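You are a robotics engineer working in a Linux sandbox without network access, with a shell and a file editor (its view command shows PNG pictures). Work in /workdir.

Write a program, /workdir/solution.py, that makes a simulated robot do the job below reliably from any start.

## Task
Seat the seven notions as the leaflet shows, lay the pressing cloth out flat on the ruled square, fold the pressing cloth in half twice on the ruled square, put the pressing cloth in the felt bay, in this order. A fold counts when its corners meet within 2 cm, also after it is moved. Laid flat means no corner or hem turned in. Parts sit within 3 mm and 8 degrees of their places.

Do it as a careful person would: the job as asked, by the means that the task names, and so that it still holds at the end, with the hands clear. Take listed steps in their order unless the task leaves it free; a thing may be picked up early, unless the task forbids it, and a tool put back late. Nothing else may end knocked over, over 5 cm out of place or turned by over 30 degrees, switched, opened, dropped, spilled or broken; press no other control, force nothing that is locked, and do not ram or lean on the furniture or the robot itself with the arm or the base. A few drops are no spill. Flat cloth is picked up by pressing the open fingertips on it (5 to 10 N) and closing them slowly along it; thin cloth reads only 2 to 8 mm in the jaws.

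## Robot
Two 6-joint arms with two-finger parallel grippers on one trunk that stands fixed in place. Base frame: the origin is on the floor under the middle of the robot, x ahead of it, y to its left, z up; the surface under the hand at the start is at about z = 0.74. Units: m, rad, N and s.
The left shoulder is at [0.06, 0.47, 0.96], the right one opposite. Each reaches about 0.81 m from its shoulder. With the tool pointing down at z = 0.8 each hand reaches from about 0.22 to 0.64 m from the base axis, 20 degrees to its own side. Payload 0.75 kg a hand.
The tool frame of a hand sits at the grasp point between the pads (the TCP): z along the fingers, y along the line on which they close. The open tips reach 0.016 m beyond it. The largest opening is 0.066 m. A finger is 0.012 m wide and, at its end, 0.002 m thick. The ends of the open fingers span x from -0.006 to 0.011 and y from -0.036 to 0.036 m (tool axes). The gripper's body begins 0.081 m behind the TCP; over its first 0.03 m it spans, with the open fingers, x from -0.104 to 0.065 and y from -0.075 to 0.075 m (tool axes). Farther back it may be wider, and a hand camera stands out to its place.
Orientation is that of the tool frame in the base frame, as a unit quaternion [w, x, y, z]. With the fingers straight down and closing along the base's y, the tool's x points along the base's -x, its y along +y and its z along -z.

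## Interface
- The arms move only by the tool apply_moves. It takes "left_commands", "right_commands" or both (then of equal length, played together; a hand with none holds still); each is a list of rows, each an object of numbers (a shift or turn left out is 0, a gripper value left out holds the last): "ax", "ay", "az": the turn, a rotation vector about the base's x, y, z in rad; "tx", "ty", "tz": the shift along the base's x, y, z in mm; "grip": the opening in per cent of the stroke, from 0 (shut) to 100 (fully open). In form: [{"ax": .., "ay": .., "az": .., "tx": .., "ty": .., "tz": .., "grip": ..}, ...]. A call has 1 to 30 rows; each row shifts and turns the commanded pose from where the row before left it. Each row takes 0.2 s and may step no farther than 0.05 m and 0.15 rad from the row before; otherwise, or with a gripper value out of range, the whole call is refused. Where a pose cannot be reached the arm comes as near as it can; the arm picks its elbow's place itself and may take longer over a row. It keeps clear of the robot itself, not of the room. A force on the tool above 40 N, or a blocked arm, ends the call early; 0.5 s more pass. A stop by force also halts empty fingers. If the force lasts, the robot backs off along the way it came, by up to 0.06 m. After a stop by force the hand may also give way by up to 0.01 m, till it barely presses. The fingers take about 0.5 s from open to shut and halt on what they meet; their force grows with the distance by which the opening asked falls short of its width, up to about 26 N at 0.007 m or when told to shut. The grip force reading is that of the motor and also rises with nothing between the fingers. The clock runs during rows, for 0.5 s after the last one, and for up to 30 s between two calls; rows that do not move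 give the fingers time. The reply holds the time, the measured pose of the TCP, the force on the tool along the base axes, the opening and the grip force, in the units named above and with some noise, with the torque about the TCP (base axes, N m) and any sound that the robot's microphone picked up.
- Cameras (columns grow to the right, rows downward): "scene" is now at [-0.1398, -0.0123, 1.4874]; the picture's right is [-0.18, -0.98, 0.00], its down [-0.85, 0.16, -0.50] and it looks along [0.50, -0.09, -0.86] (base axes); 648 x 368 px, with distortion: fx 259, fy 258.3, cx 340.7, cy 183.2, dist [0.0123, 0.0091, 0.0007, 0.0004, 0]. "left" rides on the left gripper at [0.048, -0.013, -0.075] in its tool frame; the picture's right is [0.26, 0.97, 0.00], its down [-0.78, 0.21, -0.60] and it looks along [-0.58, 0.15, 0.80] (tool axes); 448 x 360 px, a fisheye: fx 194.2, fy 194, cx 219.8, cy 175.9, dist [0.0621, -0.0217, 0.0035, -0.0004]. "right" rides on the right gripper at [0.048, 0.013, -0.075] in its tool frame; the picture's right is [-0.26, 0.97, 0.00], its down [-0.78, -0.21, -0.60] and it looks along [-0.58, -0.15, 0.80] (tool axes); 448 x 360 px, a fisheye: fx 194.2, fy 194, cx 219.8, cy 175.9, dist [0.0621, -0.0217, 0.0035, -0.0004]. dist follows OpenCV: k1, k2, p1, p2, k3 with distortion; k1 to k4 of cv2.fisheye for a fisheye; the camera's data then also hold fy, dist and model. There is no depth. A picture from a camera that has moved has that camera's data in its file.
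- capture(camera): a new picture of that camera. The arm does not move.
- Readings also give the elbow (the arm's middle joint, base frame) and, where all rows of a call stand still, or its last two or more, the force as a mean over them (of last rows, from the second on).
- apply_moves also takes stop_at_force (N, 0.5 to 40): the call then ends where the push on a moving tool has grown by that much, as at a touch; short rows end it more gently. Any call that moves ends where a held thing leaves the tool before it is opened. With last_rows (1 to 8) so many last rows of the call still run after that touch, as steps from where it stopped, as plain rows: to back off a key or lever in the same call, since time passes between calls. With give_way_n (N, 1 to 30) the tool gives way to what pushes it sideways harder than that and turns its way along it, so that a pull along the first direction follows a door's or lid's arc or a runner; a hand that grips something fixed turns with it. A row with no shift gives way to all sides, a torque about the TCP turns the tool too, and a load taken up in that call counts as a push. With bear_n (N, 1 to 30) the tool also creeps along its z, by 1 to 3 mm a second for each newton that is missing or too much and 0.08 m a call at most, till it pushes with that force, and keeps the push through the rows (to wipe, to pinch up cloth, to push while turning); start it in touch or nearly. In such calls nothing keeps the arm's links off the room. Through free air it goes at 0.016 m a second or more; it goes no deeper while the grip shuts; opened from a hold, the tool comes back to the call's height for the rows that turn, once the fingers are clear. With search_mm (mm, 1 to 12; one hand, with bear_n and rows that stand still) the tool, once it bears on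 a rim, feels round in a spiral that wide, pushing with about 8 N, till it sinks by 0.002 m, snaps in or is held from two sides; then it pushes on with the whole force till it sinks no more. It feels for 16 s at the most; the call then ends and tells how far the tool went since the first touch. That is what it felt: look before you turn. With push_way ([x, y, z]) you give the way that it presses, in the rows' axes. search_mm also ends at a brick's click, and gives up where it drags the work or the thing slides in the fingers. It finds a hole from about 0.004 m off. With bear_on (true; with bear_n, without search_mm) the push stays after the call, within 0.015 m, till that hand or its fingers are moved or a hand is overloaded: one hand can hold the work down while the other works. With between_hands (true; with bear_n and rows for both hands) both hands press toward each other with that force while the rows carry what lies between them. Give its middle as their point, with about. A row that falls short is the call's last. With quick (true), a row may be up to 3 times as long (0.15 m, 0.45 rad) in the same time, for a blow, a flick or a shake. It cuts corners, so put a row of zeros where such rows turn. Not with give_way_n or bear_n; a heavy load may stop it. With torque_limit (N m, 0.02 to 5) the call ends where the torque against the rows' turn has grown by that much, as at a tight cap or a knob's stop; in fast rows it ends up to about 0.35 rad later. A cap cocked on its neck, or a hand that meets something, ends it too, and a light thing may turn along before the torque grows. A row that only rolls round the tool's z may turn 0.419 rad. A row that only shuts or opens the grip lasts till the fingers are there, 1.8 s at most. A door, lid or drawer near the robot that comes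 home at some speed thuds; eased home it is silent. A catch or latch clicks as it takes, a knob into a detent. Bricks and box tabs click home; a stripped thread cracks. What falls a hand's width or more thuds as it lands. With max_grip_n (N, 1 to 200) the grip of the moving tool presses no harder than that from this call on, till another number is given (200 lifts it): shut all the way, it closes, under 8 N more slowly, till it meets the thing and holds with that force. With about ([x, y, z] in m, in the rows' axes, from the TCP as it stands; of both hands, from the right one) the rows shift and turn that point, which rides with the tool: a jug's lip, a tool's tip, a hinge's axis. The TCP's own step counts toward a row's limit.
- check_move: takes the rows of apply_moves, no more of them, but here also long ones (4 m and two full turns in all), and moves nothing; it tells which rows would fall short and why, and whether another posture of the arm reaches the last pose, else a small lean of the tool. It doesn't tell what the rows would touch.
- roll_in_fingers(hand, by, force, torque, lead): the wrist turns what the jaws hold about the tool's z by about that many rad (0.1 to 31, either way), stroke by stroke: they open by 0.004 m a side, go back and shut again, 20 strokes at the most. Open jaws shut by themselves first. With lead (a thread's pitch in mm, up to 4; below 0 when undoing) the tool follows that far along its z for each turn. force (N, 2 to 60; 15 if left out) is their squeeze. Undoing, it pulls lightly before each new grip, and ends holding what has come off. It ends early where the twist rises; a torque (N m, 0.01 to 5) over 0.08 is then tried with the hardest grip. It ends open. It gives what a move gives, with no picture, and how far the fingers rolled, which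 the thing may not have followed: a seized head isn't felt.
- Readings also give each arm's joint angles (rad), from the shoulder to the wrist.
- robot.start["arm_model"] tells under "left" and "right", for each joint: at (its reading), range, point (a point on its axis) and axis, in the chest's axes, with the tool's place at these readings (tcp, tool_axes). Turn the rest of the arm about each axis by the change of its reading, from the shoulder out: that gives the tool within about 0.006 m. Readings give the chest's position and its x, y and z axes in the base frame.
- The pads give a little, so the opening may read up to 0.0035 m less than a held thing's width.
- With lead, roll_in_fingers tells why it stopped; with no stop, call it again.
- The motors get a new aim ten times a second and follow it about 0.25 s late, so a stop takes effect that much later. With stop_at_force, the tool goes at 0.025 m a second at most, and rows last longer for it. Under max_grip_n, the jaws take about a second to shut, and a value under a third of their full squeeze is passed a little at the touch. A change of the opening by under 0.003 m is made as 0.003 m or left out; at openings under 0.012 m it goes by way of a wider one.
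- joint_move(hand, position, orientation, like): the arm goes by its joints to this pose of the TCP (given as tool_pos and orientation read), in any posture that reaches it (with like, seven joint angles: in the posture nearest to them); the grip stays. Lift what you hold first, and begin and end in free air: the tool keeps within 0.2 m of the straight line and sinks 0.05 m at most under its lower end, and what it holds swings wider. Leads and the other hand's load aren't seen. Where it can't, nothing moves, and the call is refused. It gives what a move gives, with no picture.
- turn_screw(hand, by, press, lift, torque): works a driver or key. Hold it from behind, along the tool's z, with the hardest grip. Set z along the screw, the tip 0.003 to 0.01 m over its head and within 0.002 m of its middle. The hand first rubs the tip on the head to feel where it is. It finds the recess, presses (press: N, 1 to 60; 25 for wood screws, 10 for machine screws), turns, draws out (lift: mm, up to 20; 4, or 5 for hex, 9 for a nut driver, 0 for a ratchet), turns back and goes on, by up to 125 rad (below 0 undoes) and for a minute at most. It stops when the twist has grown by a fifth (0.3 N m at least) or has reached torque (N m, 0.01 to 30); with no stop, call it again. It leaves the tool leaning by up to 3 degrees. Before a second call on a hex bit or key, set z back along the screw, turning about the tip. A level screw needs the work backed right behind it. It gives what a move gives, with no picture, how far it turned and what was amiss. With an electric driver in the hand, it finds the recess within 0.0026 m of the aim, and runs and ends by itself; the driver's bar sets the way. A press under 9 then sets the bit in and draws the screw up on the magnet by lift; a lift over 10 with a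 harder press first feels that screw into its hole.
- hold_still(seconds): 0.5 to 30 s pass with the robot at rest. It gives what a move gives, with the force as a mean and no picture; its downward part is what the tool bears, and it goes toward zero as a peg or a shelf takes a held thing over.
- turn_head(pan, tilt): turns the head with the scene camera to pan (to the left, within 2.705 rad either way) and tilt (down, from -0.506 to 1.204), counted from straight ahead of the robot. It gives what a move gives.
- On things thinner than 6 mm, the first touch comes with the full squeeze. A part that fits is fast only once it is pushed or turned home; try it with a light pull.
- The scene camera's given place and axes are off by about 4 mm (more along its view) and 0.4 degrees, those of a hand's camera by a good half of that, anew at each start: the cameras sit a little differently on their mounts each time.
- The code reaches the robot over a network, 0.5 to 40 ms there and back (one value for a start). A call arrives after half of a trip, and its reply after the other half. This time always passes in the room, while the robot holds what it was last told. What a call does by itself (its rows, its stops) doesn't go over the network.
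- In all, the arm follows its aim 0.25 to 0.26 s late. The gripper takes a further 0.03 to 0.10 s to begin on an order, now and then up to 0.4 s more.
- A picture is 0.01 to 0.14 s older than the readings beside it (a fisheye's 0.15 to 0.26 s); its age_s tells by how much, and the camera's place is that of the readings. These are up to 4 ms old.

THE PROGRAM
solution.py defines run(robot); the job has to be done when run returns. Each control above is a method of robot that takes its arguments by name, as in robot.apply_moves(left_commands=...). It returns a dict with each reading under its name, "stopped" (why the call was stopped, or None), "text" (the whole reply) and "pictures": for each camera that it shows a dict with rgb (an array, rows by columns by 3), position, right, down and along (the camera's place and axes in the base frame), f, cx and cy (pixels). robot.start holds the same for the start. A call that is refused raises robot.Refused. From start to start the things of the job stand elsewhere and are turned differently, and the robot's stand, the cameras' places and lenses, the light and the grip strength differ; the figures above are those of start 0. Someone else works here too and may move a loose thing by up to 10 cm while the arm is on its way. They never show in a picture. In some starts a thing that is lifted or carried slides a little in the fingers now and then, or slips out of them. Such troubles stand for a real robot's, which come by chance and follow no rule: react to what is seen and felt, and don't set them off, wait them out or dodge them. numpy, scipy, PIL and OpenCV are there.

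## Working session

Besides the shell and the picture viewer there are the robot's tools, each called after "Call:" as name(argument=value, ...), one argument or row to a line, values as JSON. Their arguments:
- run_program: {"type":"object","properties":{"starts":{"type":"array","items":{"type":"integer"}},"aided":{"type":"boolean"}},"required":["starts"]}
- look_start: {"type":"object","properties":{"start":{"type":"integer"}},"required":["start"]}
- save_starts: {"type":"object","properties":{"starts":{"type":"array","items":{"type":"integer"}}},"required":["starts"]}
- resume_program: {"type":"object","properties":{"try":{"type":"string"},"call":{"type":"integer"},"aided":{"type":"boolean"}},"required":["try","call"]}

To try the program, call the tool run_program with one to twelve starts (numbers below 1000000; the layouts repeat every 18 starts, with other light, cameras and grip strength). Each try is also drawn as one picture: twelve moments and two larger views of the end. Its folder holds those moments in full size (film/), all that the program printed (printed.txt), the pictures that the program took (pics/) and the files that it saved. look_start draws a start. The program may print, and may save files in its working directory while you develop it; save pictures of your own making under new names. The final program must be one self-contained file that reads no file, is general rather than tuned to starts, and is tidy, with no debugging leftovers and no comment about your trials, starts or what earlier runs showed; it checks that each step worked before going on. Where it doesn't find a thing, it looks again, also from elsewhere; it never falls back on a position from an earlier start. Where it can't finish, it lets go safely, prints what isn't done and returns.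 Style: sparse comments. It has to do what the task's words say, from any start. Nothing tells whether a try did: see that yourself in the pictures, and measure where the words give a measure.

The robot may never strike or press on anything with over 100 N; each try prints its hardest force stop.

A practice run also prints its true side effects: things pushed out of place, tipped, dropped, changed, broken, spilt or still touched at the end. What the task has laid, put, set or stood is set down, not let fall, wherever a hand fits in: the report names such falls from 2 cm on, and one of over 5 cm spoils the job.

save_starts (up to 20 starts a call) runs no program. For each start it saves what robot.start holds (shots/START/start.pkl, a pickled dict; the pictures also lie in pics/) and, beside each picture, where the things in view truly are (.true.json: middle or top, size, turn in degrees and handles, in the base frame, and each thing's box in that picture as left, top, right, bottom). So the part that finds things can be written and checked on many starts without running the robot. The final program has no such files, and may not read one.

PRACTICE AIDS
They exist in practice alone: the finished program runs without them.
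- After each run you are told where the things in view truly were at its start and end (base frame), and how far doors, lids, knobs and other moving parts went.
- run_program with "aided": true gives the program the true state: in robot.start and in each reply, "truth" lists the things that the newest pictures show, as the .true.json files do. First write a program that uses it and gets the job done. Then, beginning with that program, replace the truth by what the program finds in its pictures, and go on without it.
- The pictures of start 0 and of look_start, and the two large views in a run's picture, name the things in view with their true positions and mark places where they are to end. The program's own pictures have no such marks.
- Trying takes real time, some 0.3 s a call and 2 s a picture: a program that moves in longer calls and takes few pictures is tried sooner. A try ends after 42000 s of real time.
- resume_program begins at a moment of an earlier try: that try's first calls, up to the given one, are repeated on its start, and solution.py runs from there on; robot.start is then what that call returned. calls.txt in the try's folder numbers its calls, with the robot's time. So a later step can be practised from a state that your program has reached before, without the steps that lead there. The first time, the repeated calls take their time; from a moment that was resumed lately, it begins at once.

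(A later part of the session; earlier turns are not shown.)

Call:
run_program(
  starts=[38,39,42,44,45,46,49,50,51,53,41,43],
  aided=true,
)

```text
start 38: the program ran to its end; ended at 1179 s after 724 calls; force stops 1, the hardest at 40 N; side effects: none; picture: runs/177_start38/film.png
truly, at the start (base frame, m): blue cotton reel middle [0.504, 0.128, 0.76], turned -159.0 degrees; red cotton reel middle [0.417, 0.139, 0.764], turned 53.0 degrees; black cotton reel middle [0.287, 0.176, 0.764], turned 87.0 degrees; tailors thimble middle [0.336, 0.159, 0.755], turned -97.0 degrees; round tape measure middle [0.391, 0.29, 0.755], turned 160.0 degrees; little pincushion middle [0.298, 0.286, 0.763], turned 33.0 degrees; chalk pen middle [0.301, 0.13, 0.776], turned -168.0 degrees; pressing cloth middle [0.57, 0.291, 0.756], its own corners [[0.523, 0.396, 0.741], [0.51, 0.25, 0.74], [0.628, 0.237, 0.741], [0.639, 0.386, 0.741]], 30% lying open; ruled square top [0.45, -0.13, 0.74], turned -90.0 degrees; felt bay top [0.525, -0.465, 0.748], turned -90.0 degrees; pink notions tray middle [0.362, 0.234, 0.746], turned -92.0 degrees; wooden fitting tray middle [0.46, -0.465, 0.758], turned -90.0 degrees; leaflet middle [0.804, -0.168, 0.873], turned -88.0 degrees
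truly, at the end (base frame, m): blue cotton reel middle [0.368, -0.376, 0.768], turned 123.0 degrees; red cotton reel middle [0.368, -0.436, 0.768], turned -73.0 degrees; black cotton reel middle [0.368, -0.496, 0.768], turned -2.0 degrees; tailors thimble middle [0.368, -0.557, 0.759], turned 101.0 degrees; round tape measure middle [0.308, -0.387, 0.759], turned -91.0 degrees; little pincushion middle [0.309, -0.472, 0.767], turned -51.0 degrees; chalk pen middle [0.31, -0.551, 0.78], turned 107.0 degrees; pressing cloth middle [0.503, -0.455, 0.752], its own corners [[0.577, -0.382, 0.756], [0.574, -0.386, 0.749], [0.569, -0.39, 0.756], [0.569, -0.391, 0.754]], 26% lying open; ruled square top [0.45, -0.13, 0.74], turned -90.0 degrees; felt bay top [0.521, -0.464, 0.748], turned -89.0 degrees; wooden fitting tray middle [0.456, -0.465, 0.758], turned -89.0 degrees; pink notions tray middle [0.362, 0.234, 0.746], turned -92.0 degrees
471 seated 0.3 | 593 flat 0.95 | 615 f1 [6, 11] | 625 turn [4, 13] | 681 f2 [14] | 683 q [14] | 696 q [15] | 724 stowed [12]

start 39: the program ran to its end; ended at 1163 s after 712 calls; force stops 1, the hardest at 40 N; side effects: none; picture: runs/177_start39/film.png
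truly, at the start (base frame, m): blue cotton reel middle [0.334, 0.115, 0.764], turned -46.0 degrees; red cotton reel middle [0.315, 0.236, 0.764], turned -20.0 degrees; black cotton reel middle [0.345, 0.179, 0.764], turned -22.0 degrees; tailors thimble middle [0.392, 0.263, 0.755], turned -48.0 degrees; round tape measure middle [0.455, 0.065, 0.751], turned -150.0 degrees; little pincushion middle [0.266, 0.125, 0.763], turned 104.0 degrees; chalk pen middle [0.252, 0.062, 0.776], turned -48.0 degrees; pressing cloth middle [0.52, 0.241, 0.756], its own corners [[0.473, 0.346, 0.741], [0.46, 0.2, 0.74], [0.578, 0.187, 0.741], [0.589, 0.336, 0.741]], 30% lying open; ruled square top [0.4, -0.18, 0.74], turned -90.0 degrees; felt bay top [0.475, -0.515, 0.748], turned -90.0 degrees; pink notions tray middle [0.312, 0.165, 0.746], turned -90.0 degrees; leaflet middle [0.701, -0.163, 0.873], turned -93.0 degrees
truly, at the end (base frame, m): blue cotton reel middle [0.317, -0.426, 0.768], turned -100.0 degrees; red cotton reel middle [0.317, -0.486, 0.768], turned -145.0 degrees; black cotton reel middle [0.317, -0.547, 0.768], turned -149.0 degrees; tailors thimble middle [0.316, -0.606, 0.759], turned 173.0 degrees; round tape measure middle [0.258, -0.436, 0.759], turned -89.0 degrees; little pincushion middle [0.259, -0.521, 0.767], turned 28.0 degrees; chalk pen middle [0.259, -0.601, 0.78], turned -150.0 degrees; pressing cloth middle [0.406, -0.181, 0.741], its own corners [[0.554, -0.038, 0.744], [0.293, -0.058, 0.741], [0.262, -0.315, 0.747], [0.557, -0.321, 0.741]], 93% lying open; ruled square top [0.4, -0.18, 0.74], turned -90.0 degrees; felt bay top [0.47, -0.516, 0.748], turned -90.0 degrees; wooden fitting tray middle [0.405, -0.516, 0.758], turned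 -90.0 degrees; pink notions tray middle [0.309, 0.16, 0.746], turned -91.0 degrees
473 seated 0.3 | 607 flat NO 0.92 | 708 flat NO 0.93

start 42: the program ran to its end; ended at 1175 s after 744 calls; force stops 0; side effects: none; picture: runs/177_start42/film.png
truly, at the start (base frame, m): blue cotton reel middle [0.438, 0.187, 0.76], turned -99.0 degrees; red cotton reel middle [0.347, 0.37, 0.764], turned 47.0 degrees; black cotton reel middle [0.375, 0.297, 0.764], turned -90.0 degrees; tailors thimble middle [0.299, 0.167, 0.755], turned -105.0 degrees; round tape measure middle [0.279, 0.324, 0.755], turned -69.0 degrees; little pincushion middle [0.313, 0.25, 0.763], turned -54.0 degrees; chalk pen middle [0.242, 0.157, 0.776], turned -7.0 degrees; pressing cloth middle [0.52, 0.341, 0.756], its own corners [[0.473, 0.446, 0.741], [0.46, 0.3, 0.74], [0.578, 0.287, 0.741], [0.589, 0.436, 0.741]], 30% lying open; ruled square top [0.4, -0.08, 0.74], turned -90.0 degrees; felt bay top [0.475, -0.415, 0.748], turned -90.0 degrees; pink notions tray middle [0.325, 0.265, 0.746], turned -90.0 degrees
truly, at the end (base frame, m): blue cotton reel middle [0.317, -0.324, 0.768], turned -151.0 degrees; red cotton reel middle [0.317, -0.383, 0.768], turned -87.0 degrees; black cotton reel middle [0.316, -0.444, 0.768], turned 145.0 degrees; tailors thimble middle [0.316, -0.504, 0.759], turned 125.0 degrees; round tape measure middle [0.258, -0.333, 0.759], turned -88.0 degrees; little pincushion middle [0.257, -0.419, 0.767], turned -124.0 degrees; chalk pen middle [0.257, -0.498, 0.78], turned -82.0 degrees; pressing cloth middle [0.465, -0.418, 0.751], its own corners [[0.533, -0.341, 0.753], [0.532, -0.346, 0.749], [0.537, -0.352, 0.753], [0.537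, -0.343, 0.756]], 27% lying open; ruled square top [0.4, -0.08, 0.74], turned -90.0 degrees; felt bay top [0.469, -0.415, 0.748], turned -91.0 degrees; wooden fitting tray middle [0.404, -0.415, 0.758], turned -91.0 degrees; pink notions tray middle [0.325, 0.265, 0.746], turned -90.0 degrees; folded blue t-shirt middle [0.705, -0.47, 0.771], turned -89.0 degrees
518 seated 0.3 | 604 flat 0.98 | 626 f1 [4, 7] | 637 turn [4, 6] | 691 f2 [10] | 693 q [10] | 707 q [9] | 717 q [9] | 744 stowed [11]

start 44: the program ran to its end; ended at 1236 s after 767 calls; force stops 0; side effects: none; picture: runs/177_start44/film.png
truly, at the start (base frame, m): blue cotton reel middle [0.348, 0.258, 0.764], turned 149.0 degrees; red cotton reel middle [0.293, 0.188, 0.764], turned -59.0 degrees; black cotton reel middle [0.379, 0.058, 0.764], turned 38.0 degrees; tailors thimble middle [0.23, 0.088, 0.755], turned 109.0 degrees; round tape measure middle [0.383, 0.192, 0.755], turned -9.0 degrees; little pincushion middle [0.337, 0.126, 0.763], turned 24.0 degrees; chalk pen middle [0.23, 0.179, 0.776], turned 42.0 degrees; pressing cloth middle [0.52, 0.241, 0.756], its own corners [[0.473, 0.346, 0.741], [0.46, 0.2, 0.74], [0.578, 0.187, 0.741], [0.589, 0.336, 0.741]], 30% lying open; ruled square top [0.4, -0.18, 0.74], turned -90.0 degrees; felt bay top [0.475, -0.515, 0.748], turned -90.0 degrees; pink notions tray middle [0.312, 0.165, 0.746], turned -94.0 degrees; leaflet middle [0.74, -0.183, 0.873], turned -93.0 degrees
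truly, at the end (base frame, m): blue cotton reel middle [0.321, -0.425, 0.768], turned 71.0 degrees; red cotton reel middle [0.322, -0.484, 0.768], turned -177.0 degrees; black cotton reel middle [0.321, -0.545, 0.768], turned -70.0 degrees; tailors thimble middle [0.322, -0.605, 0.759], turned 101.0 degrees; round tape measure middle [0.262, -0.435, 0.759], turned -92.0 degrees; little pincushion middle [0.263, -0.519, 0.767], turned -62.0 degrees; chalk pen middle [0.262, -0.6, 0.78], turned -60.0 degrees; pressing cloth middle [0.346, -0.105, 0.744], its own corners [[0.353, -0.202, 0.741], [0.352, -0.196, 0.741], [0.372, -0.206, 0.743], [0.378, -0.207, 0.744]], 28% lying open; ruled square top [0.4, -0.18, 0.74], turned -90.0 degrees; felt bay top [0.475, -0.515, 0.748], turned -90.0 degrees; wooden fitting tray middle [0.41, -0.515, 0.758], turned -90.0 degrees; pink notions tray middle [0.311, 0.165, 0.746], turned -94.0 degrees
490 seated 0.3 | 590 flat 0.98 | 612 f1 [6, 13] | 624 turn [6, 12] | 670 f2 NO [12, 12] | 682 f2 NO [12, 13] | 736 f2 NO [28] | 763 hang NO [28]

start 45: the program ran to its end; ended at 987 s after 644 calls; force stops 0; side effects: none; picture: runs/177_start45/film.png
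truly, at the start (base frame, m): blue cotton reel middle [0.303, 0.128, 0.764], turned -158.0 degrees; red cotton reel middle [0.288, 0.179, 0.764], turned -172.0 degrees; black cotton reel middle [0.456, 0.111, 0.76], turned 163.0 degrees; tailors thimble middle [0.356, 0.145, 0.755], turned -172.0 degrees; round tape measure middle [0.292, 0.275, 0.755], turned 129.0 degrees; little pincushion middle [0.381, 0.22, 0.763], turned 144.0 degrees; chalk pen middle [0.242, 0.127, 0.776], turned -17.0 degrees; pressing cloth middle [0.52, 0.291, 0.756], its own corners [[0.473, 0.396, 0.741], [0.46, 0.25, 0.74], [0.578, 0.237, 0.741], [0.589, 0.386, 0.741]], 30% lying open; ruled square top [0.4, -0.13, 0.74], turned -90.0 degrees; felt bay top [0.475, -0.465, 0.748], turned -90.0 degrees; pink notions tray middle [0.31, 0.209, 0.746], turned -92.0 degrees; leaflet middle [0.715, -0.148, 0.873], turned -90.0 degrees; wooden fitting tray middle [0.41, -0.465, 0.758], turned -90.0 degrees
truly, at the end (base frame, m): blue cotton reel middle [0.32, -0.375, 0.768], turned 146.0 degrees; red cotton reel middle [0.321, -0.435, 0.768], turned 72.0 degrees; black cotton reel middle [0.321, -0.495, 0.768], turned 46.0 degrees; tailors thimble middle [0.32, -0.555, 0.759], turned 63.0 degrees; round tape measure middle [0.261, -0.386, 0.759], turned -89.0 degrees; little pincushion middle [0.261, -0.47, 0.767], turned 59.0 degrees; chalk pen middle [0.262, -0.55, 0.78], turned -101.0 degrees; pressing cloth middle [0.403, -0.112, 0.742], its own corners [[0.553, 0.039, 0.753], [0.299, 0.003, 0.741], [0.253, -0.244, 0.746], [0.546, -0.259, 0.742]], 93% lying open; ruled square top [0.4, -0.13, 0.74], turned -90.0 degrees; felt bay top [0.473, -0.465, 0.748], turned -90.0 degrees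; wooden fitting tray middle [0.408, -0.465, 0.758], turned -90.0 degrees; pink notions tray middle [0.31, 0.209, 0.746], turned -92.0 degrees; folded blue t-shirt middle [0.705, -0.52, 0.771], turned -89.0 degrees
500 seated 0.3 | 605 flat NO 0.93 | 640 hang NO 0.93

start 46: the program ran to its end; ended at 1269 s after 782 calls; force stops 0; side effects: none; picture: runs/177_start46/film.png
truly, at the start (base frame, m): blue cotton reel middle [0.401, 0.105, 0.764], turned 25.0 degrees; red cotton reel middle [0.39, 0.325, 0.764], turned -132.0 degrees; black cotton reel middle [0.377, 0.234, 0.764], turned 136.0 degrees; tailors thimble middle [0.45, 0.154, 0.751], turned 45.0 degrees; round tape measure middle [0.3, 0.322, 0.755], turned -104.0 degrees; little pincushion middle [0.253, 0.23, 0.763], turned -157.0 degrees; chalk pen middle [0.323, 0.27, 0.776], turned -146.0 degrees; pressing cloth middle [0.52, 0.291, 0.756], its own corners [[0.473, 0.396, 0.741], [0.46, 0.25, 0.74], [0.578, 0.237, 0.741], [0.589, 0.386, 0.741]], 30% lying open; ruled square top [0.4, -0.13, 0.74], turned -90.0 degrees; felt bay top [0.475, -0.465, 0.748], turned -90.0 degrees; pink notions tray middle [0.325, 0.215, 0.746], turned -90.0 degrees; leaflet middle [0.731, -0.124, 0.873], turned -82.0 degrees; patched orange t-shirt middle [0.756, 0.271, 0.778], its own corners (two of the hem, then the upper outer ends) [[0.786, 0.248, 0.745], [0.728, 0.259, 0.745], [0.661, 0.238, 0.745], [0.806, 0.314, 0.745]], the middle of its top edge [0.721, 0.275, 0.804], 17% lying open; wooden fitting tray middle [0.41, -0.465, 0.758], turned -90.0 degrees
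truly, at the end (base frame, m): blue cotton reel middle [0.321, -0.373, 0.768], turned -31.0 degrees; red cotton reel middle [0.32, -0.434, 0.768], turned 179.0 degrees; black cotton reel middle [0.32, -0.493, 0.768], turned 101.0 degrees; tailors thimble middle [0.319, -0.554, 0.759], turned -73.0 degrees; round tape measure middle [0.262, -0.383, 0.759], turned -89.0 degrees; little pincushion middle [0.262, -0.468, 0.767], turned 136.0 degrees; chalk pen middle [0.261, -0.549, 0.78], turned 96.0 degrees; pressing cloth middle [0.498, -0.091, 0.744], its own corners [[0.564, -0.159, 0.741], [0.556, -0.155, 0.741], [0.567, -0.164, 0.757], [0.569, -0.173, 0.746]], 29% lying open; ruled square top [0.4, -0.13, 0.74], turned -90.0 degrees; felt bay top [0.474, -0.464, 0.748], turned -90.0 degrees; wooden fitting tray middle [0.409, -0.464, 0.758], turned -90.0 degrees; pink notions tray middle [0.325, 0.215, 0.746], turned -90.0 degrees; folded blue t-shirt middle [0.705, -0.52, 0.771], turned -89.0 degrees
485 seated 0.3 | 585 flat NO 0.94 | 638 flat 0.96 | 660 f1 [4, 9] | 672 turn [4, 9] | 720 f2 NO [9, 12] | 730 f2 NO [9, 12] | 782 f2 NO [22]

start 49: the program ran to its end; ended at 1307 s after 814 calls; force stops 0; side effects: none; picture: runs/177_start49/film.png
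truly, at the start (base frame, m): blue cotton reel middle [0.455, 0.136, 0.76], turned -50.0 degrees; red cotton reel middle [0.359, 0.211, 0.764], turned 135.0 degrees; black cotton reel middle [0.364, 0.159, 0.764], turned -175.0 degrees; tailors thimble middle [0.312, 0.133, 0.755], turned -170.0 degrees; round tape measure middle [0.29, 0.281, 0.755], turned -139.0 degrees; little pincushion middle [0.243, 0.2, 0.763], turned 153.0 degrees; chalk pen middle [0.231, 0.13, 0.776], turned -21.0 degrees; pressing cloth middle [0.519, 0.291, 0.756], its own corners [[0.473, 0.396, 0.741], [0.46, 0.25, 0.74], [0.578, 0.237, 0.741], [0.589, 0.386, 0.741]], 30% lying open; ruled square top [0.4, -0.13, 0.74], turned -90.0 degrees; felt bay top [0.475, -0.465, 0.748], turned -90.0 degrees; pink notions tray middle [0.309, 0.204, 0.746], turned -87.0 degrees; leaflet middle [0.713, -0.093, 0.873], turned -88.0 degrees
truly, at the end (base frame, m): blue cotton reel middle [0.318, -0.374, 0.768], turned -120.0 degrees; red cotton reel middle [0.318, -0.435, 0.768], turned 14.0 degrees; black cotton reel middle [0.318, -0.494, 0.768], turned 151.0 degrees; tailors thimble middle [0.318, -0.554, 0.759], turned 81.0 degrees; round tape measure middle [0.259, -0.384, 0.759], turned -89.0 degrees; little pincushion middle [0.26, -0.47, 0.767], turned -174.0 degrees; chalk pen middle [0.26, -0.549, 0.78], turned -121.0 degrees; pressing cloth middle [0.467, -0.468, 0.751], its own corners [[0.542, -0.392, 0.753], [0.54, -0.399, 0.749], [0.542, -0.41, 0.762], [0.543, -0.398, 0.755]], 26% lying open; ruled square top [0.4, -0.13, 0.74], turned -90.0 degrees; felt bay top [0.472, -0.464, 0.748], turned -90.0 degrees; wooden fitting tray middle [0.407, -0.464, 0.758], turned -90.0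 degrees; pink notions tray middle [0.309, 0.204, 0.746], turned -87.0 degrees; folded blue t-shirt middle [0.705, -0.519, 0.771], turned -89.0 degrees
503 seated 0.3 | 588 flat 0.96 | 683 flat 0.97 | 705 f1 [5, 5] | 717 turn [6, 6] | 770 f2 [17] | 772 q [17] | 786 q [16] | 814 stowed [20]

start 50: the program ran to its end; ended at 1211 s after 773 calls; force stops 0; side effects: none; picture: runs/177_start50/film.png
truly, at the start (base frame, m): blue cotton reel middle [0.342, 0.06, 0.764], turned -137.0 degrees; red cotton reel middle [0.307, 0.25, 0.764], turned -177.0 degrees; black cotton reel middle [0.238, 0.152, 0.764], turned 111.0 degrees; tailors thimble middle [0.436, 0.11, 0.751], turned 168.0 degrees; round tape measure middle [0.253, 0.268, 0.755], turned 0.0 degrees; little pincushion middle [0.327, 0.124, 0.763], turned 93.0 degrees; chalk pen middle [0.319, 0.181, 0.776], turned 94.0 degrees; pressing cloth middle [0.52, 0.241, 0.756], its own corners [[0.473, 0.346, 0.741], [0.46, 0.2, 0.74], [0.578, 0.187, 0.741], [0.589, 0.336, 0.741]], 30% lying open; ruled square top [0.4, -0.18, 0.74], turned -90.0 degrees; felt bay top [0.475, -0.515, 0.748], turned -90.0 degrees; pink notions tray middle [0.313, 0.165, 0.746], turned -93.0 degrees; patched orange t-shirt middle [0.756, 0.221, 0.778], its own corners (two of the hem, then the upper outer ends) [[0.786, 0.198, 0.745], [0.728, 0.209, 0.745], [0.661, 0.188, 0.745], [0.806, 0.264, 0.745]], the middle of its top edge [0.721, 0.225, 0.804], 17% lying open; mending basket middle [0.745, 0.215, 0.767], turned -90.0 degrees
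truly, at the end (base frame, m): blue cotton reel middle [0.319, -0.425, 0.768], turned 46.0 degrees; red cotton reel middle [0.319, -0.485, 0.768], turned 76.0 degrees; black cotton reel middle [0.319, -0.545, 0.768], turned -48.0 degrees; tailors thimble middle [0.319, -0.606, 0.759], turned 63.0 degrees; round tape measure middle [0.26, -0.435, 0.759], turned -90.0 degrees; little pincushion middle [0.261, -0.519, 0.767], turned 9.0 degrees; chalk pen middle [0.261, -0.6, 0.78], turned -14.0 degrees; pressing cloth middle [0.392, -0.172, 0.742], its own corners [[0.522, -0.019, 0.745], [0.287, -0.048, 0.741], [0.235, -0.313, 0.746], [0.531, -0.314, 0.741]], 94% lying open; ruled square top [0.4, -0.18, 0.74], turned -90.0 degrees; felt bay top [0.472, -0.514, 0.748], turned -90.0 degrees; wooden fitting tray middle [0.407, -0.515, 0.758], turned -90.0 degrees; pink notions tray middle [0.313, 0.165, 0.746], turned -93.0 degrees
519 seated 0.3 | 634 flat NO 0.93 | 769 flat NO 0.94

start 51: the program ran to its end; ended at 1225 s after 792 calls; force stops 0; side effects: none; picture: runs/177_start51/film.png
truly, at the start (base frame, m): blue cotton reel middle [0.278, 0.15, 0.764], turned 31.0 degrees; red cotton reel middle [0.398, 0.274, 0.764], turned 117.0 degrees; black cotton reel middle [0.455, 0.068, 0.76], turned 137.0 degrees; tailors thimble middle [0.401, 0.071, 0.755], turned 141.0 degrees; round tape measure middle [0.256, 0.274, 0.755], turned 7.0 degrees; little pincushion middle [0.371, 0.196, 0.763], turned 99.0 degrees; chalk pen middle [0.309, 0.085, 0.776], turned -94.0 degrees; pressing cloth middle [0.52, 0.241, 0.756], its own corners [[0.473, 0.346, 0.741], [0.46, 0.2, 0.74], [0.578, 0.187, 0.741], [0.589, 0.336, 0.741]],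 30% lying open; ruled square top [0.4, -0.18, 0.74], turned -90.0 degrees; felt bay top [0.475, -0.515, 0.748], turned -90.0 degrees; pink notions tray middle [0.325, 0.165, 0.746], turned -90.0 degrees; leaflet middle [0.726, -0.188, 0.873], turned -89.0 degrees
truly, at the end (base frame, m): blue cotton reel middle [0.32, -0.425, 0.768], turned -27.0 degrees; red cotton reel middle [0.319, -0.485, 0.768], turned -21.0 degrees; black cotton reel middle [0.32, -0.544, 0.768], turned 21.0 degrees; tailors thimble middle [0.319, -0.605, 0.759], turned 30.0 degrees; round tape measure middle [0.261, -0.435, 0.759], turned -89.0 degrees; little pincushion middle [0.26, -0.52, 0.767], turned -2.0 degrees; chalk pen middle [0.261, -0.6, 0.78], turned 167.0 degrees; pressing cloth middle [0.491, -0.184, 0.744], its own corners [[0.41, -0.333, 0.75], [0.418, -0.278, 0.741], [0.414, -0.036, 0.742], [0.456, -0.043, 0.743]], 51% lying open; ruled square top [0.4, -0.18, 0.74], turned -90.0 degrees; felt bay top [0.473, -0.515, 0.748], turned -90.0 degrees; wooden fitting tray middle [0.408, -0.515, 0.758], turned -90.0 degrees; pink notions tray middle [0.326, 0.164, 0.746], turned -90.0 degrees
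593 seated 0.3 | 682 flat 0.96 | 704 f1 [14, 17] | 719 turn NO [14, 18] | 788 flat NO [42, 56]

start 53: the program ran to its end; ended at 1134 s after 721 calls; force stops 0; side effects: none; picture: runs/177_start53/film.png
truly, at the start (base frame, m): blue cotton reel middle [0.385, 0.188, 0.764], turned 110.0 degrees; red cotton reel middle [0.277, 0.371, 0.764], turned 90.0 degrees; black cotton reel middle [0.454, 0.225, 0.76], turned 147.0 degrees; tailors thimble middle [0.255, 0.185, 0.755], turned -153.0 degrees; round tape measure middle [0.245, 0.268, 0.755], turned 57.0 degrees; little pincushion middle [0.319, 0.274, 0.763], turned -179.0 degrees; chalk pen middle [0.33, 0.333, 0.776], turned -173.0 degrees; pressing cloth middle [0.52, 0.341, 0.756], its own corners [[0.473, 0.446, 0.741], [0.46, 0.3, 0.74], [0.578, 0.287, 0.741], [0.589, 0.436, 0.741]], 30% lying open; ruled square top [0.4, -0.08, 0.74], turned -90.0 degrees; felt bay top [0.475, -0.415, 0.748], turned -90.0 degrees; pink notions tray middle [0.311, 0.295, 0.746], turned -87.0 degrees; leaflet middle [0.717, -0.068, 0.873], turned -89.0 degrees; wooden fitting tray middle [0.41, -0.415, 0.758], turned -90.0 degrees
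truly, at the end (base frame, m): blue cotton reel middle [0.321, -0.327, 0.768], turned 65.0 degrees; red cotton reel middle [0.321, -0.387, 0.768], turned -56.0 degrees; black cotton reel middle [0.321, -0.447, 0.768], turned 104.0 degrees; tailors thimble middle [0.322, -0.507, 0.759], turned 134.0 degrees; round tape measure middle [0.262, -0.338, 0.759], turned -90.0 degrees; little pincushion middle [0.263, -0.422, 0.767], turned 144.0 degrees; chalk pen middle [0.263, -0.503, 0.78], turned 77.0 degrees; pressing cloth middle [0.483, -0.423, 0.752], its own corners [[0.562, -0.359, 0.752], [0.556, -0.359, 0.749], [0.563, -0.364, 0.754], [0.557, -0.352, 0.756]], 27% lying open; ruled square top [0.4, -0.08, 0.74], turned -90.0 degrees; felt bay top [0.475, -0.416, 0.748], turned -90.0 degrees; wooden fitting tray middle [0.41, -0.417, 0.758], turned -90.0 degrees; pink notions tray middle [0.311, 0.295, 0.746], turned -87.0 degrees
514 seated 0.3 | 596 flat 0.96 | 620 f1 [3, 9] | 631 turn [2, 10] | 683 f2 [12] | 685 q [12] | 697 q [10] | 721 stowed [13]

start 41: the program ran to its end; ended at 1146 s after 716 calls; force stops 0; side effects: none; picture: runs/177_start41/film.png
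truly, at the start (base frame, m): blue cotton reel middle [0.321, 0.177, 0.764], turned 115.0 degrees; red cotton reel middle [0.451, 0.204, 0.76], turned -140.0 degrees; black cotton reel middle [0.346, 0.337, 0.764], turned -41.0 degrees; tailors thimble middle [0.394, 0.249, 0.755], turned -153.0 degrees; round tape measure middle [0.272, 0.31, 0.755], turned -87.0 degrees; little pincushion middle [0.252, 0.217, 0.763], turned -31.0 degrees; chalk pen middle [0.322, 0.259, 0.776], turned -27.0 degrees; pressing cloth middle [0.52, 0.341, 0.756], its own corners [[0.473, 0.446, 0.741], [0.46, 0.3, 0.74], [0.578, 0.287, 0.741], [0.589, 0.436, 0.741]], 30% lying open; ruled square top [0.4, -0.08, 0.74], turned -90.0 degrees; felt bay top [0.475, -0.415, 0.748], turned -90.0 degrees; pink notions tray middle [0.316, 0.232, 0.746], turned -87.0 degrees; leaflet middle [0.694, -0.035, 0.873], turned -84.0 degrees; patched orange t-shirt middle [0.756, 0.321, 0.778], its own corners (two of the hem, then the upper outer ends) [[0.786, 0.298, 0.745], [0.728, 0.309, 0.745], [0.661, 0.288, 0.745], [0.806, 0.364, 0.745]], the middle of its top edge [0.721, 0.325, 0.804], 17% lying open; mending basket middle [0.745, 0.315, 0.767], turned -90.0 degrees
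truly, at the end (base frame, m): blue cotton reel middle [0.32, -0.326, 0.768], turned 63.0 degrees; red cotton reel middle [0.32, -0.386, 0.768], turned 100.0 degrees; black cotton reel middle [0.32, -0.446, 0.768], turned -178.0 degrees; tailors thimble middle [0.32, -0.506, 0.759], turned 85.0 degrees; round tape measure middle [0.262, -0.336, 0.759], turned -88.0 degrees; little pincushion middle [0.261, -0.421, 0.767], turned -88.0 degrees; chalk pen middle [0.262, -0.5, 0.78], turned -120.0 degrees; pressing cloth middle [0.47, -0.412, 0.752], its own corners [[0.537, -0.339, 0.751], [0.535, -0.342, 0.749], [0.54, -0.345, 0.761], [0.543, -0.334, 0.755]], 28% lying open; ruled square top [0.4, -0.08, 0.74], turned -90.0 degrees; felt bay top [0.474, -0.415, 0.748], turned -90.0 degrees; wooden fitting tray middle [0.409, -0.415, 0.758], turned -90.0 degrees; pink notions tray middle [0.316, 0.228, 0.746], turned -89.0 degrees
508 seated 0.3 | 591 flat 0.97 | 611 f1 [4, 8] | 621 turn [4, 9] | 676 f2 [15] | 678 q [15] | 690 q [14] | 716 stowed [13]

start 43: the program ran to its end; ended at 1067 s after 664 calls; force stops 0; side effects: none; picture: runs/177_start43/film.png
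truly, at the start (base frame, m): blue cotton reel middle [0.395, 0.175, 0.764], turned -127.0 degrees; red cotton reel middle [0.454, 0.154, 0.76], turned 123.0 degrees; black cotton reel middle [0.283, 0.157, 0.764], turned -37.0 degrees; tailors thimble middle [0.269, 0.211, 0.755], turned -139.0 degrees; round tape measure middle [0.269, 0.373, 0.755], turned -46.0 degrees; little pincushion middle [0.379, 0.358, 0.763], turned 43.0 degrees; chalk pen middle [0.339, 0.217, 0.776], turned 12.0 degrees; pressing cloth middle [0.52, 0.341, 0.756], its own corners [[0.473, 0.446, 0.741], [0.46, 0.3, 0.74], [0.578, 0.287, 0.741], [0.589, 0.436, 0.741]], 30% lying open; ruled square top [0.4, -0.08, 0.74], turned -90.0 degrees; felt bay top [0.475, -0.415, 0.748], turned -90.0 degrees; pink notions tray middle [0.325, 0.265, 0.746], turned -90.0 degrees; wooden fitting tray middle [0.41, -0.415, 0.758], turned -90.0 degrees; leaflet middle [0.746, -0.087, 0.873], turned -104.0 degrees
truly, at the end (base frame, m): blue cotton reel middle [0.32, -0.326, 0.768], turned 164.0 degrees; red cotton reel middle [0.32, -0.385, 0.768], turned -6.0 degrees; black cotton reel middle [0.32, -0.445, 0.768], turned -63.0 degrees; tailors thimble middle [0.32, -0.506, 0.759], turned 107.0 degrees; round tape measure middle [0.261, -0.335, 0.759], turned -89.0 degrees; little pincushion middle [0.262, -0.421, 0.767], turned -48.0 degrees; chalk pen middle [0.262, -0.5, 0.78], turned -75.0 degrees; pressing cloth middle [0.474, -0.411, 0.752], its own corners [[0.539, -0.334, 0.754], [0.535, -0.345, 0.749], [0.556, -0.349, 0.756], [0.555, -0.341, 0.755]], 28% lying open; ruled square top [0.4, -0.08, 0.74], turned -90.0 degrees; felt bay top [0.474, -0.415, 0.748], turned -90.0 degrees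; wooden fitting tray middle [0.409, -0.415, 0.758], turned -90.0 degrees; pink notions tray middle [0.325, 0.265, 0.746], turned -90.0 degrees
466 seated 0.3 | 543 flat 0.99 | 565 f1 [14, 15] | 575 turn [13, 14] | 628 f2 [21] | 630 q [21] | 642 q [20] | 664 stowed [22]
```

```bash
cd /workdir && cat > t_fl.py <<'E'
from dev import *
ims=[]
for d in sorted(glob.glob(f'runs/{sys.argv[1]}_*')):
    r=d[5:]; V=views(r); i=[k for k,v in enumerate(V) if v.tag=='state pair']+[len(V)]; out=[]
    for v in V[i[0]:i[1]]:
        if 'first_fold' in v.tag: break
        if not v.fisheye:
            C=np.array(v.truth['pressing cloth']['own_corners']); 
            if v.tag=='state pair': continue
            out.append(str((1e3*(C[1]-at_height(C[0]+C[2]-C[3],TABLE))).round().astype(int).tolist()).replace(' ',''))
    print(r,' '.join(out))
    W=[v for v in V[i[0]:i[1]] if v.tag.startswith('L close_look')]
    for v in W[:1]:
        C=np.array(v.truth['pressing cloth']['own_corners'])+v.mat.p-v.truth['ruled square']['top']; p=at_height(C[0]+C[2]-C[3],TABLE)+[0.025,-0.025,0]
        ims.append(label(zoom(v,p,0.055,170)[0],r[9:]))
show('a',montage(ims,int(sys.argv[2]),1.0))
E
python3 t_fl.py '1[67]7' 8
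```

```text
167_start38 [19,-20,22] [12,-5,17] [10,-7,15]
167_start39 [20,-9,22] [3,5,14]
167_start40 [40,-37,1] [37,-32,1] [40,-41,1]
167_start42 [13,-15,22] [4,-3,14]
167_start44 
167_start45 [8,-16,22] [7,-3,14]
167_start46 [11,-14,22] [9,-5,15]
167_start48 [13,-22,1] [9,-8,14] [6,-14,13]
167_start49 [9,-8,22] [3,5,14]
167_start50 [10,-9,22] [0,6,15]
167_start51 [11,-16,22] [-2,-3,14]
167_start53 [15,-8,22] [12,-4,21] [8,-5,13]
177_start38 [11,-16,22] [12,-14,22] [14,-10,18] [7,-7,14]
177_start39 [26,-17,1] [32,-23,1] [29,-18,1] [29,-15,1] [34,-21,1]
177_start41 [13,-16,22] [8,-5,15]
177_start42 [11,-2,22] [3,4,15]
177_start43 [8,10,22] [-2,23,15]
177_start44 [14,-30,5] [16,-38,1] [16,-19,4]
177_start45 [24,-31,1] [38,-42,1] [37,-40,1]
177_start46 [7,-14,22] [9,-3,17] [10,-3,14]
177_start49 [6,10,22] [-5,21,15]
177_start50 [23,-26,1] [37,-36,1] [33,-35,1]
177_start51 [10,-7,22] [-4,8,14]
177_start53 [9,-16,22] [9,-9,14]
```

View /workdir/view/a.png

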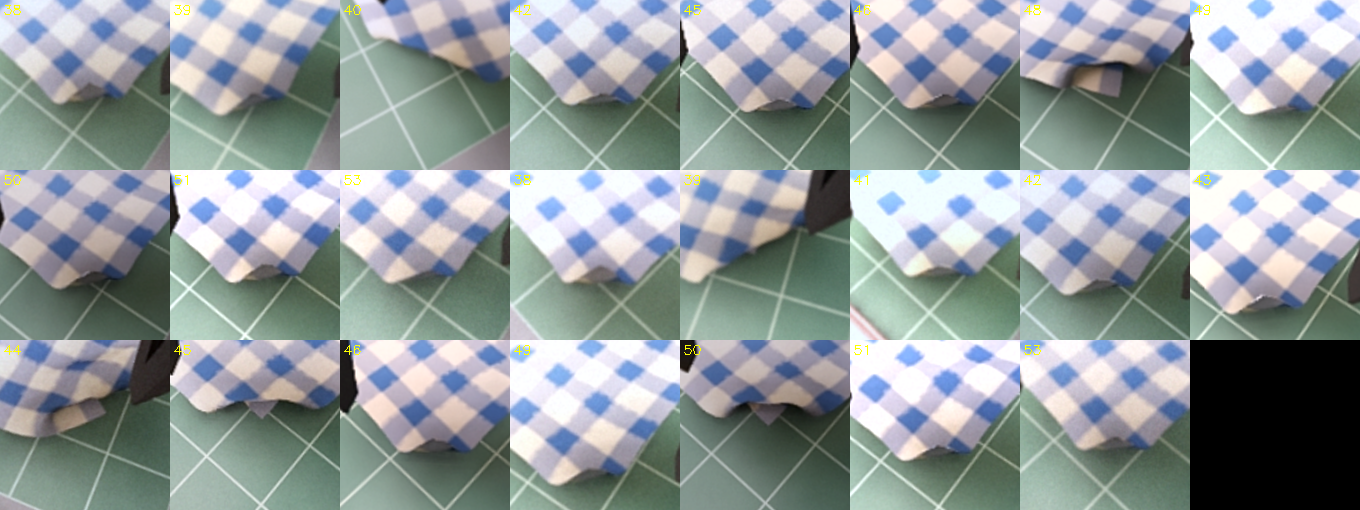

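```bash
cd /workdir && for s in 44 46; do echo "-- $s"; ./lg.sh 177 $s "call.* turn" 30 150 | grep "take\|landing\|stop\|f2"; done; echo 49; ./lg.sh 177 49 "call.* flat" 9 150;  for s in 51 43; do echo "-- $s"; ./lg.sh 177 $s "call.* flat" 11 150; done; for r in 177_start45 177_start39 167_start40 177_start50; do grep -m1 -B1 close_look runs/$r/log.txt | cut -c1-40; done; python3 - <<'E'
from dev import *
ims=[]
for s in (43,51,44,42,49):
    V=views(f'177_start{s}'); W=[v for v in V if v.tag=='state'][:2]
    for v in W: ims.append(label(topview(v,v.mat.p[0]+np.array([-.19,.19]),v.mat.p[1]+np.array([-.19,.19]),0.0015),s))
show('a',montage(ims[::2]+ims[1::2],5,1.0))
E
```

```text
-- 44
660 take True [9.2,2.2]
663 landing ([[-134,92,9],[-126,-9,10]],[[111,110],[123,-5]],[[149,-24,9],[143,-16,1],[-127,-22,20],[-145,-23,21]]) [9.0,2.4]
 670 t 1064.5 f2
 682 t 1084.3 f2
720 take True [2.2,2.2]
723 landing ([[-119,95,9],[-108,-2,12]],[[148,116],[155,1]],[[160,-20,10],[154,-12,1],[-114,-17,23],[-130,-19,24]]) [2.2,2.2]
 736 t 1170.8 f2
759 take_two_corners False [2.0,66.0]
-- 46
710 take True [10.6,2.9]
713 landing ([[-130,90,8],[-119,-3,11]],[[124,104],[138,-15]],[[155,-32,11],[150,-27,4],[-141,-15,14],[-138,-31,30]]) [10.6,2.7]
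 720 t 1166.4 f2
 730 t 1185.2 f2
766 take True [1.9,2.2]
769 landing ([[-115,100,9],[-108,5,11]],[[149,108],[148,-13]],[[162,-30,11],[157,-25,4],[-131,-11,9],[-130,-21,28]]) [1.9,2.2]
 782 t 1269.4 f2
49
 588 t 888.0 flat
 [[162,124,1],[-131,134,15],[-133,-162,1],[155,-151,3]] top 15 []
 area 0.92 1.0 8 [([-134,139],12),([-130,-156],-1),([147,-141],-6),([152,122],-2)]
591 choose_pair ([([-125,137],(1,0),0.47),([-134,-162],(1,1),0.29)],([0.,0.,0.])) [65.9,0.0]
602 pinch left [-114. 119. 0.] yaw -50 lean 0 drift [ 3. -1. 19.] w 0.0018 True
612 pinch right [-131. -131. 0.] yaw 43 lean 0 drift [ 1. -1. 20.] w 0.0018 True
612 take_two_corners True [1.8,1.8]
617 lay_out True [1.8,1.8]
639 square_up True [0.0,0.0]
-- 51
 682 t 986.2 flat
 [[157,152,10],[-130,136,14],[-132,-161,1],[151,-137,1]] top 14 []
 area 0.966 1.0 8 [([-135,144],14),([-132,-159],1),([155,-139],3),([153,135],-17)]
695 take True [1.8,1.8]
701 first_fold True [30.4,29.6]
 704 t 1042.8 f1
 [[10,153,11],[7,143,1],[19,-154,3],[13,-139,10]] top 13 [14,17]
 area 0.515 1.0 6 [([-138,133],2),([-129,-167],8),([17,-150],-4),([9,148],-5)]
 [call 712 stop] None ['left hand out of reach,approached as far as the arm can: row 28 (row 28: joint 2 at its end (1 is at the shoulder); short by 0
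 719 t 1074.8 turn
 [[172,0,12],[162,0,1],[-134,-32,3],[-118,-26,9]] top 17 [14,18]
-- 43
 543 t 841.4 flat
 [[171,132,9],[-120,140,15],[-143,-152,1],[146,-137,1]] top 15 []
 area 0.952 0.99 6 [([-121,143],8),([-139,-147],-2),([144,-155],0),([163,121],-13)]
556 take True [2.0,2.0]
562 first_fold True [29.9,30.3]
 565 t 885.7 f1
 [[24,147,9],[17,136,1],[-1,-161,1],[8,-150,2]] top 14 [14,15]
 area 0.496 1.0 7 [([-125,141],3),([-136,-154],3),([9,-161],10),([23,141],-7)]
 575 t 910.1 turn
 [[172,-29,9],[162,-23,1],[-138,-22,1],[-127,-30,1]] top 14 [13,14]
 area 0.5 0.97 5 [([-139,119],8),([-137,-27],5),([166,-27],-9),([153,114],-6)]
564 square_up False [0.0, 0.0]
567 close_look ([-112, 114], 19) [65.8, 
555 square_up False [0.0, 0.0]
558 close_look ([-112, 149], 17) [65.9, 
518 release_cloth None [0.0, 0.0]
532 close_look ([-147, 106], 15) [66.1, 
593 square_up False [0.0, 0.0]
596 close_look ([-120, 116], 19) [66.1, 
```

View /workdir/view/a.png

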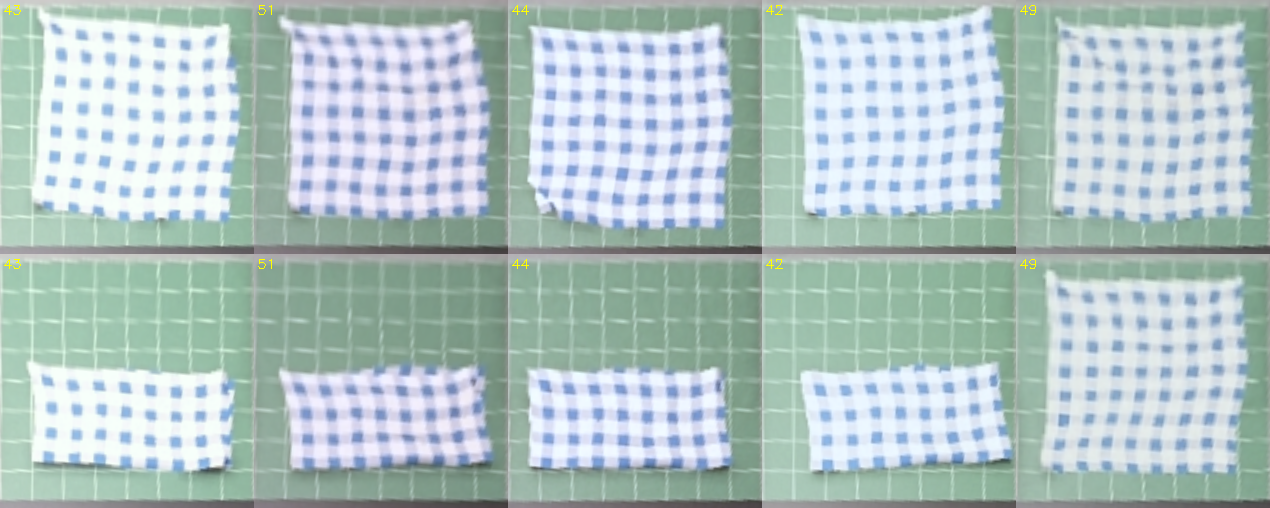

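```bash
cd /workdir && cat > t_land.py <<'E'
import re,glob,sys,numpy as np
f=lambda a:str(np.round(a).astype(int).tolist()).replace(' ','')
for d in sorted(glob.glob(f'runs/{sys.argv[1]}_*')):
    L=open(d+'/log.txt').read().split('\n')
    for i,l in enumerate(L):
        m=re.match(r'\d+ landing (\(.*\)) (\[.*\])',l)
        if not m: continue
        tips,ends,C=map(np.array,eval(m[1])); j=next(k for k in range(i,len(L)) if 'top' in L[k] and '[[' in L[k]); A=np.array(eval(L[j].split(' top')[0]))
        if np.ptp(A[:,0])>100: continue
        if C[0,0]<0: C,A=C[::-1],A[::-1]
        hold=C[2:,:2]-tips[1,:2]; pred=ends[1]+hold*[-1,1]
        print(d[5:8],d[14:],'hold',f(hold),'aim-c0',f(pred.mean(0)-C[0,:2]),'top-pred',f(A[2:,:2]-pred),'c0 moved',f(A[0,:2]-C[0,:2]),'res',f(A[1:]-A[0]),'excess',round((ends[0,1]-ends[1,1])-(tips[0,1]-tips[1,1])),'skew',round(ends[1,1]-tips[1,1]))
E
python3 t_land.py '1[67][78]'
```

```text
167 38 hold [[-21,-12],[-24,-14]] aim-c0 [-2,3] top-pred [[4,1],[3,1]] c0 moved [3,1] res [[-1,1,-1],[-3,4,10],[-1,2,10]] excess 8 skew 4
167 42 hold [[-20,-9],[-19,-10]] aim-c0 [-2,8] top-pred [[-3,3],[3,2]] c0 moved [-4,-3] res [[-3,4,0],[0,14,16],[5,12,11]] excess 6 skew 6
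167 45 hold [[-20,-4],[-19,-20]] aim-c0 [-4,7] top-pred [[3,-3],[1,-8]] c0 moved [0,0] res [[-3,3,-7],[-1,12,2],[-4,-9,-1]] excess 14 skew 2
167 46 hold [[-13,-18],[-19,-19]] aim-c0 [-3,4] top-pred [[5,-3],[1,-3]] c0 moved [1,1] res [[-1,5,0],[-2,1,9],[0,0,9]] excess 11 skew 5
167 49 hold [[-3,-7],[2,-13]] aim-c0 [-20,7] top-pred [[9,-2],[10,-4]] c0 moved [2,2] res [[-2,4,0],[-10,6,6],[-14,-2,4]] excess 15 skew -9
167 50 hold [[-21,-21],[-21,-20]] aim-c0 [5,-10] top-pred [[8,8],[1,-2]] c0 moved [-1,-2] res [[0,-2,1],[14,0,8],[7,-9,16]] excess 5 skew 33
167 51 hold [[-21,-6],[-17,-21]] aim-c0 [-5,8] top-pred [[2,4],[3,-3]] c0 moved [1,1] res [[-10,6,-6],[-2,18,0],[-5,-4,0]] excess 13 skew -2
167 53 hold [[-16,-17],[-22,-13]] aim-c0 [15,7] top-pred [[1,2],[-3,0]] c0 moved [0,1] res [[8,4,-3],[13,6,3],[15,8,3]] excess 16 skew -3
177 38 hold [[-22,-12],[-26,-12]] aim-c0 [2,1] top-pred [[3,14],[-1,13]] c0 moved [13,9] res [[-6,1,-6],[-10,6,7],[-10,5,1]] excess 14 skew 9
177 41 hold [[-9,-1],[-14,-21]] aim-c0 [2,11] top-pred [[0,-17],[5,-2]] c0 moved [0,0] res [[-1,4,-2],[-1,4,13],[9,-1,4]] excess 14 skew 0
177 42 hold [[-9,-14],[-18,-17]] aim-c0 [-4,2] top-pred [[3,-6],[4,-3]] c0 moved [3,2] res [[-2,2,-1],[-9,-5,3],[1,-5,6]] excess 15 skew -10
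177 43 hold [[-22,-6],[-19,-21]] aim-c0 [8,6] top-pred [[0,3],[0,0]] c0 moved [5,2] res [[-12,6,-2],[4,15,9],[1,-3,6]] excess 20 skew -17
177 44 hold [[-6,-15],[-22,-17]] aim-c0 [9,5] top-pred [[13,2],[5,3]] c0 moved [-1,0] res [[-5,4,0],[15,8,2],[23,7,2]] excess 18 skew 3
177 46 hold [[-23,-16],[-22,-26]] aim-c0 [8,-4] top-pred [[-4,-5],[-1,-4]] c0 moved [2,1] res [[-8,4,0],[3,-5,16],[5,-14,5]] excess 26 skew -18
177 49 hold [[-19,-13],[-21,-21]] aim-c0 [1,8] top-pred [[-9,-7],[-3,-5]] c0 moved [3,2] res [[-4,3,-4],[-12,3,12],[-4,-3,2]] excess 12 skew -12
177 53 hold [[-21,-8],[-25,-6]] aim-c0 [5,4] top-pred [[3,9],[1,8]] c0 moved [3,2] res [[-1,4,-5],[3,10,0],[5,11,-1]] excess 15 skew -2
```

```bash
cd /workdir && cat > t_diag.py <<'E'
import re,glob,sys,numpy as np
f=lambda a:str(np.round(a).astype(int).tolist()).replace(' ','')
n=lambda v:np.linalg.norm(v[...,:2],axis=-1)
for d in sorted(glob.glob(f'runs/{sys.argv[1]}_*')):
    L=open(d+'/log.txt').read().split('\n'); S={}
    for i,l in enumerate(L):
        m=re.match(r'== call \d+ t \S+ (\w+)',l)
        if m and '[[' in L[i+1] and not (m[1]=='flat' and 'f1' in S): S[m[1]]=np.array(eval(L[i+1].split(' top')[0]))
    if 'f1' not in S: continue
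    F,A=S['flat'],S['f1']; u=(A[0]+A[1]-A[2]-A[3])[:2]; u=u/n(u); M=np.array([[u[1],-u[0]],u])
    print(d[5:8],d[14:],'sides',f(n(F-np.roll(F,-1,0))),'diag',f(n(F[:2]-F[2:])),'z',f(F[:,2]),'f1',f(M@(A[0]-A[1])[:2]),f(M@(A[3]-A[2])[:2]),f([n(A[0]-A[3]),n(A[1]-A[2])]),'end',f(S['stowed'][1:]-S['stowed'][0]) if 'stowed' in S and d[5:8]>'170' else '')
E
python3 t_diag.py '1[67][78]'
```

```text
167 38 sides [287,283,297,290] diag [403,415] z [2,15,1,1] f1 [0,2] [0,-2] [298,294] end 
167 39 sides [293,296,296,291] diag [417,415] z [15,14,1,1] f1 [4,0] [4,4] [294,298] end 
167 42 sides [290,294,294,297] diag [420,411] z [3,14,1,1] f1 [1,6] [3,5] [296,295] end 
167 45 sides [292,292,299,295] diag [415,418] z [12,14,1,1] f1 [3,2] [2,0] [298,296] end 
167 46 sides [290,289,299,294] diag [414,414] z [7,15,1,1] f1 [4,1] [1,0] [298,297] end 
167 49 sides [295,296,298,291] diag [421,414] z [1,14,1,1] f1 [4,1] [0,4] [294,297] end 
167 50 sides [298,293,297,295] diag [424,412] z [3,1,5,1] f1 [-3,10] [3,1] [300,291] end 
167 51 sides [296,292,294,295] diag [426,406] z [6,14,1,1] f1 [6,9] [3,7] [300,298] end 
167 53 sides [288,282,296,287] diag [400,415] z [6,13,1,1] f1 [4,-8] [-2,-5] [293,296] end 
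177 38 sides [288,286,295,293] diag [407,415] z [12,14,1,1] f1 [3,-2] [-2,-6] [299,295] end [[-3,-4,-7],[-8,-8,0],[-8,-9,-2]]
177 41 sides [289,289,297,294] diag [412,415] z [9,15,1,1] f1 [2,1] [-1,-4] [299,294] end [[-2,-3,-2],[3,-6,10],[6,5,4]]
177 42 sides [292,292,295,288] diag [414,412] z [10,15,1,9] f1 [4,1] [-2,3] [292,295] end [[-1,-5,-4],[4,-11,0],[4,-2,3]]
177 43 sides [291,293,289,270] diag [423,384] z [9,15,1,1] f1 [6,11] [8,11] [297,298] end [[-4,-11,-5],[17,-15,2],[16,-7,1]]
177 44 sides [284,275,299,293] diag [422,390] z [4,4,1,1] f1 [7,8] [1,6] [294,292] end 
177 46 sides [294,295,294,289] diag [418,411] z [8,3,5,4] f1 [3,6] [-1,4] [294,292] end 
177 49 sides [293,289,296,296] diag [412,418] z [5,13,6,3] f1 [4,1] [-1,-3] [301,297] end [[-2,-7,-4],[0,-18,9],[1,-6,2]]
177 51 sides [287,297,284,289] diag [426,392] z [10,14,1,1] f1 [3,10] [-6,15] [292,297] end 
177 53 sides [289,286,298,295] diag [411,415] z [11,14,1,1] f1 [6,-1] [-1,-3] [300,298] end [[-6,0,-3],[1,-5,2],[-5,7,4]]
```

```bash
cd /workdir && python3 - <<'E'
from dev import *
ims=[]
for s in (43,51,42):
    V=views(f'177_start{s}'); v=[v for v in V if v.tag.startswith('R first_fold')][0]
    C=np.array(v.truth['pressing cloth']['own_corners'])+v.mat.p-v.truth['ruled square']['top']
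    ims.append(label(zoom(v,C[3]+[-0.07,0.05,0],0.11,380)[0],s))
show('a',montage(ims,3,1.0))
E
ls runs/177_start43/film | head -20
```

```text
00_0s.png
01_43s.png
02_92s.png
03_155s.png
04_239s.png
05_374s.png
06_571s.png
07_679s.png
08_760s.png
09_886s.png
10_994s.png
11_1067s.png
```

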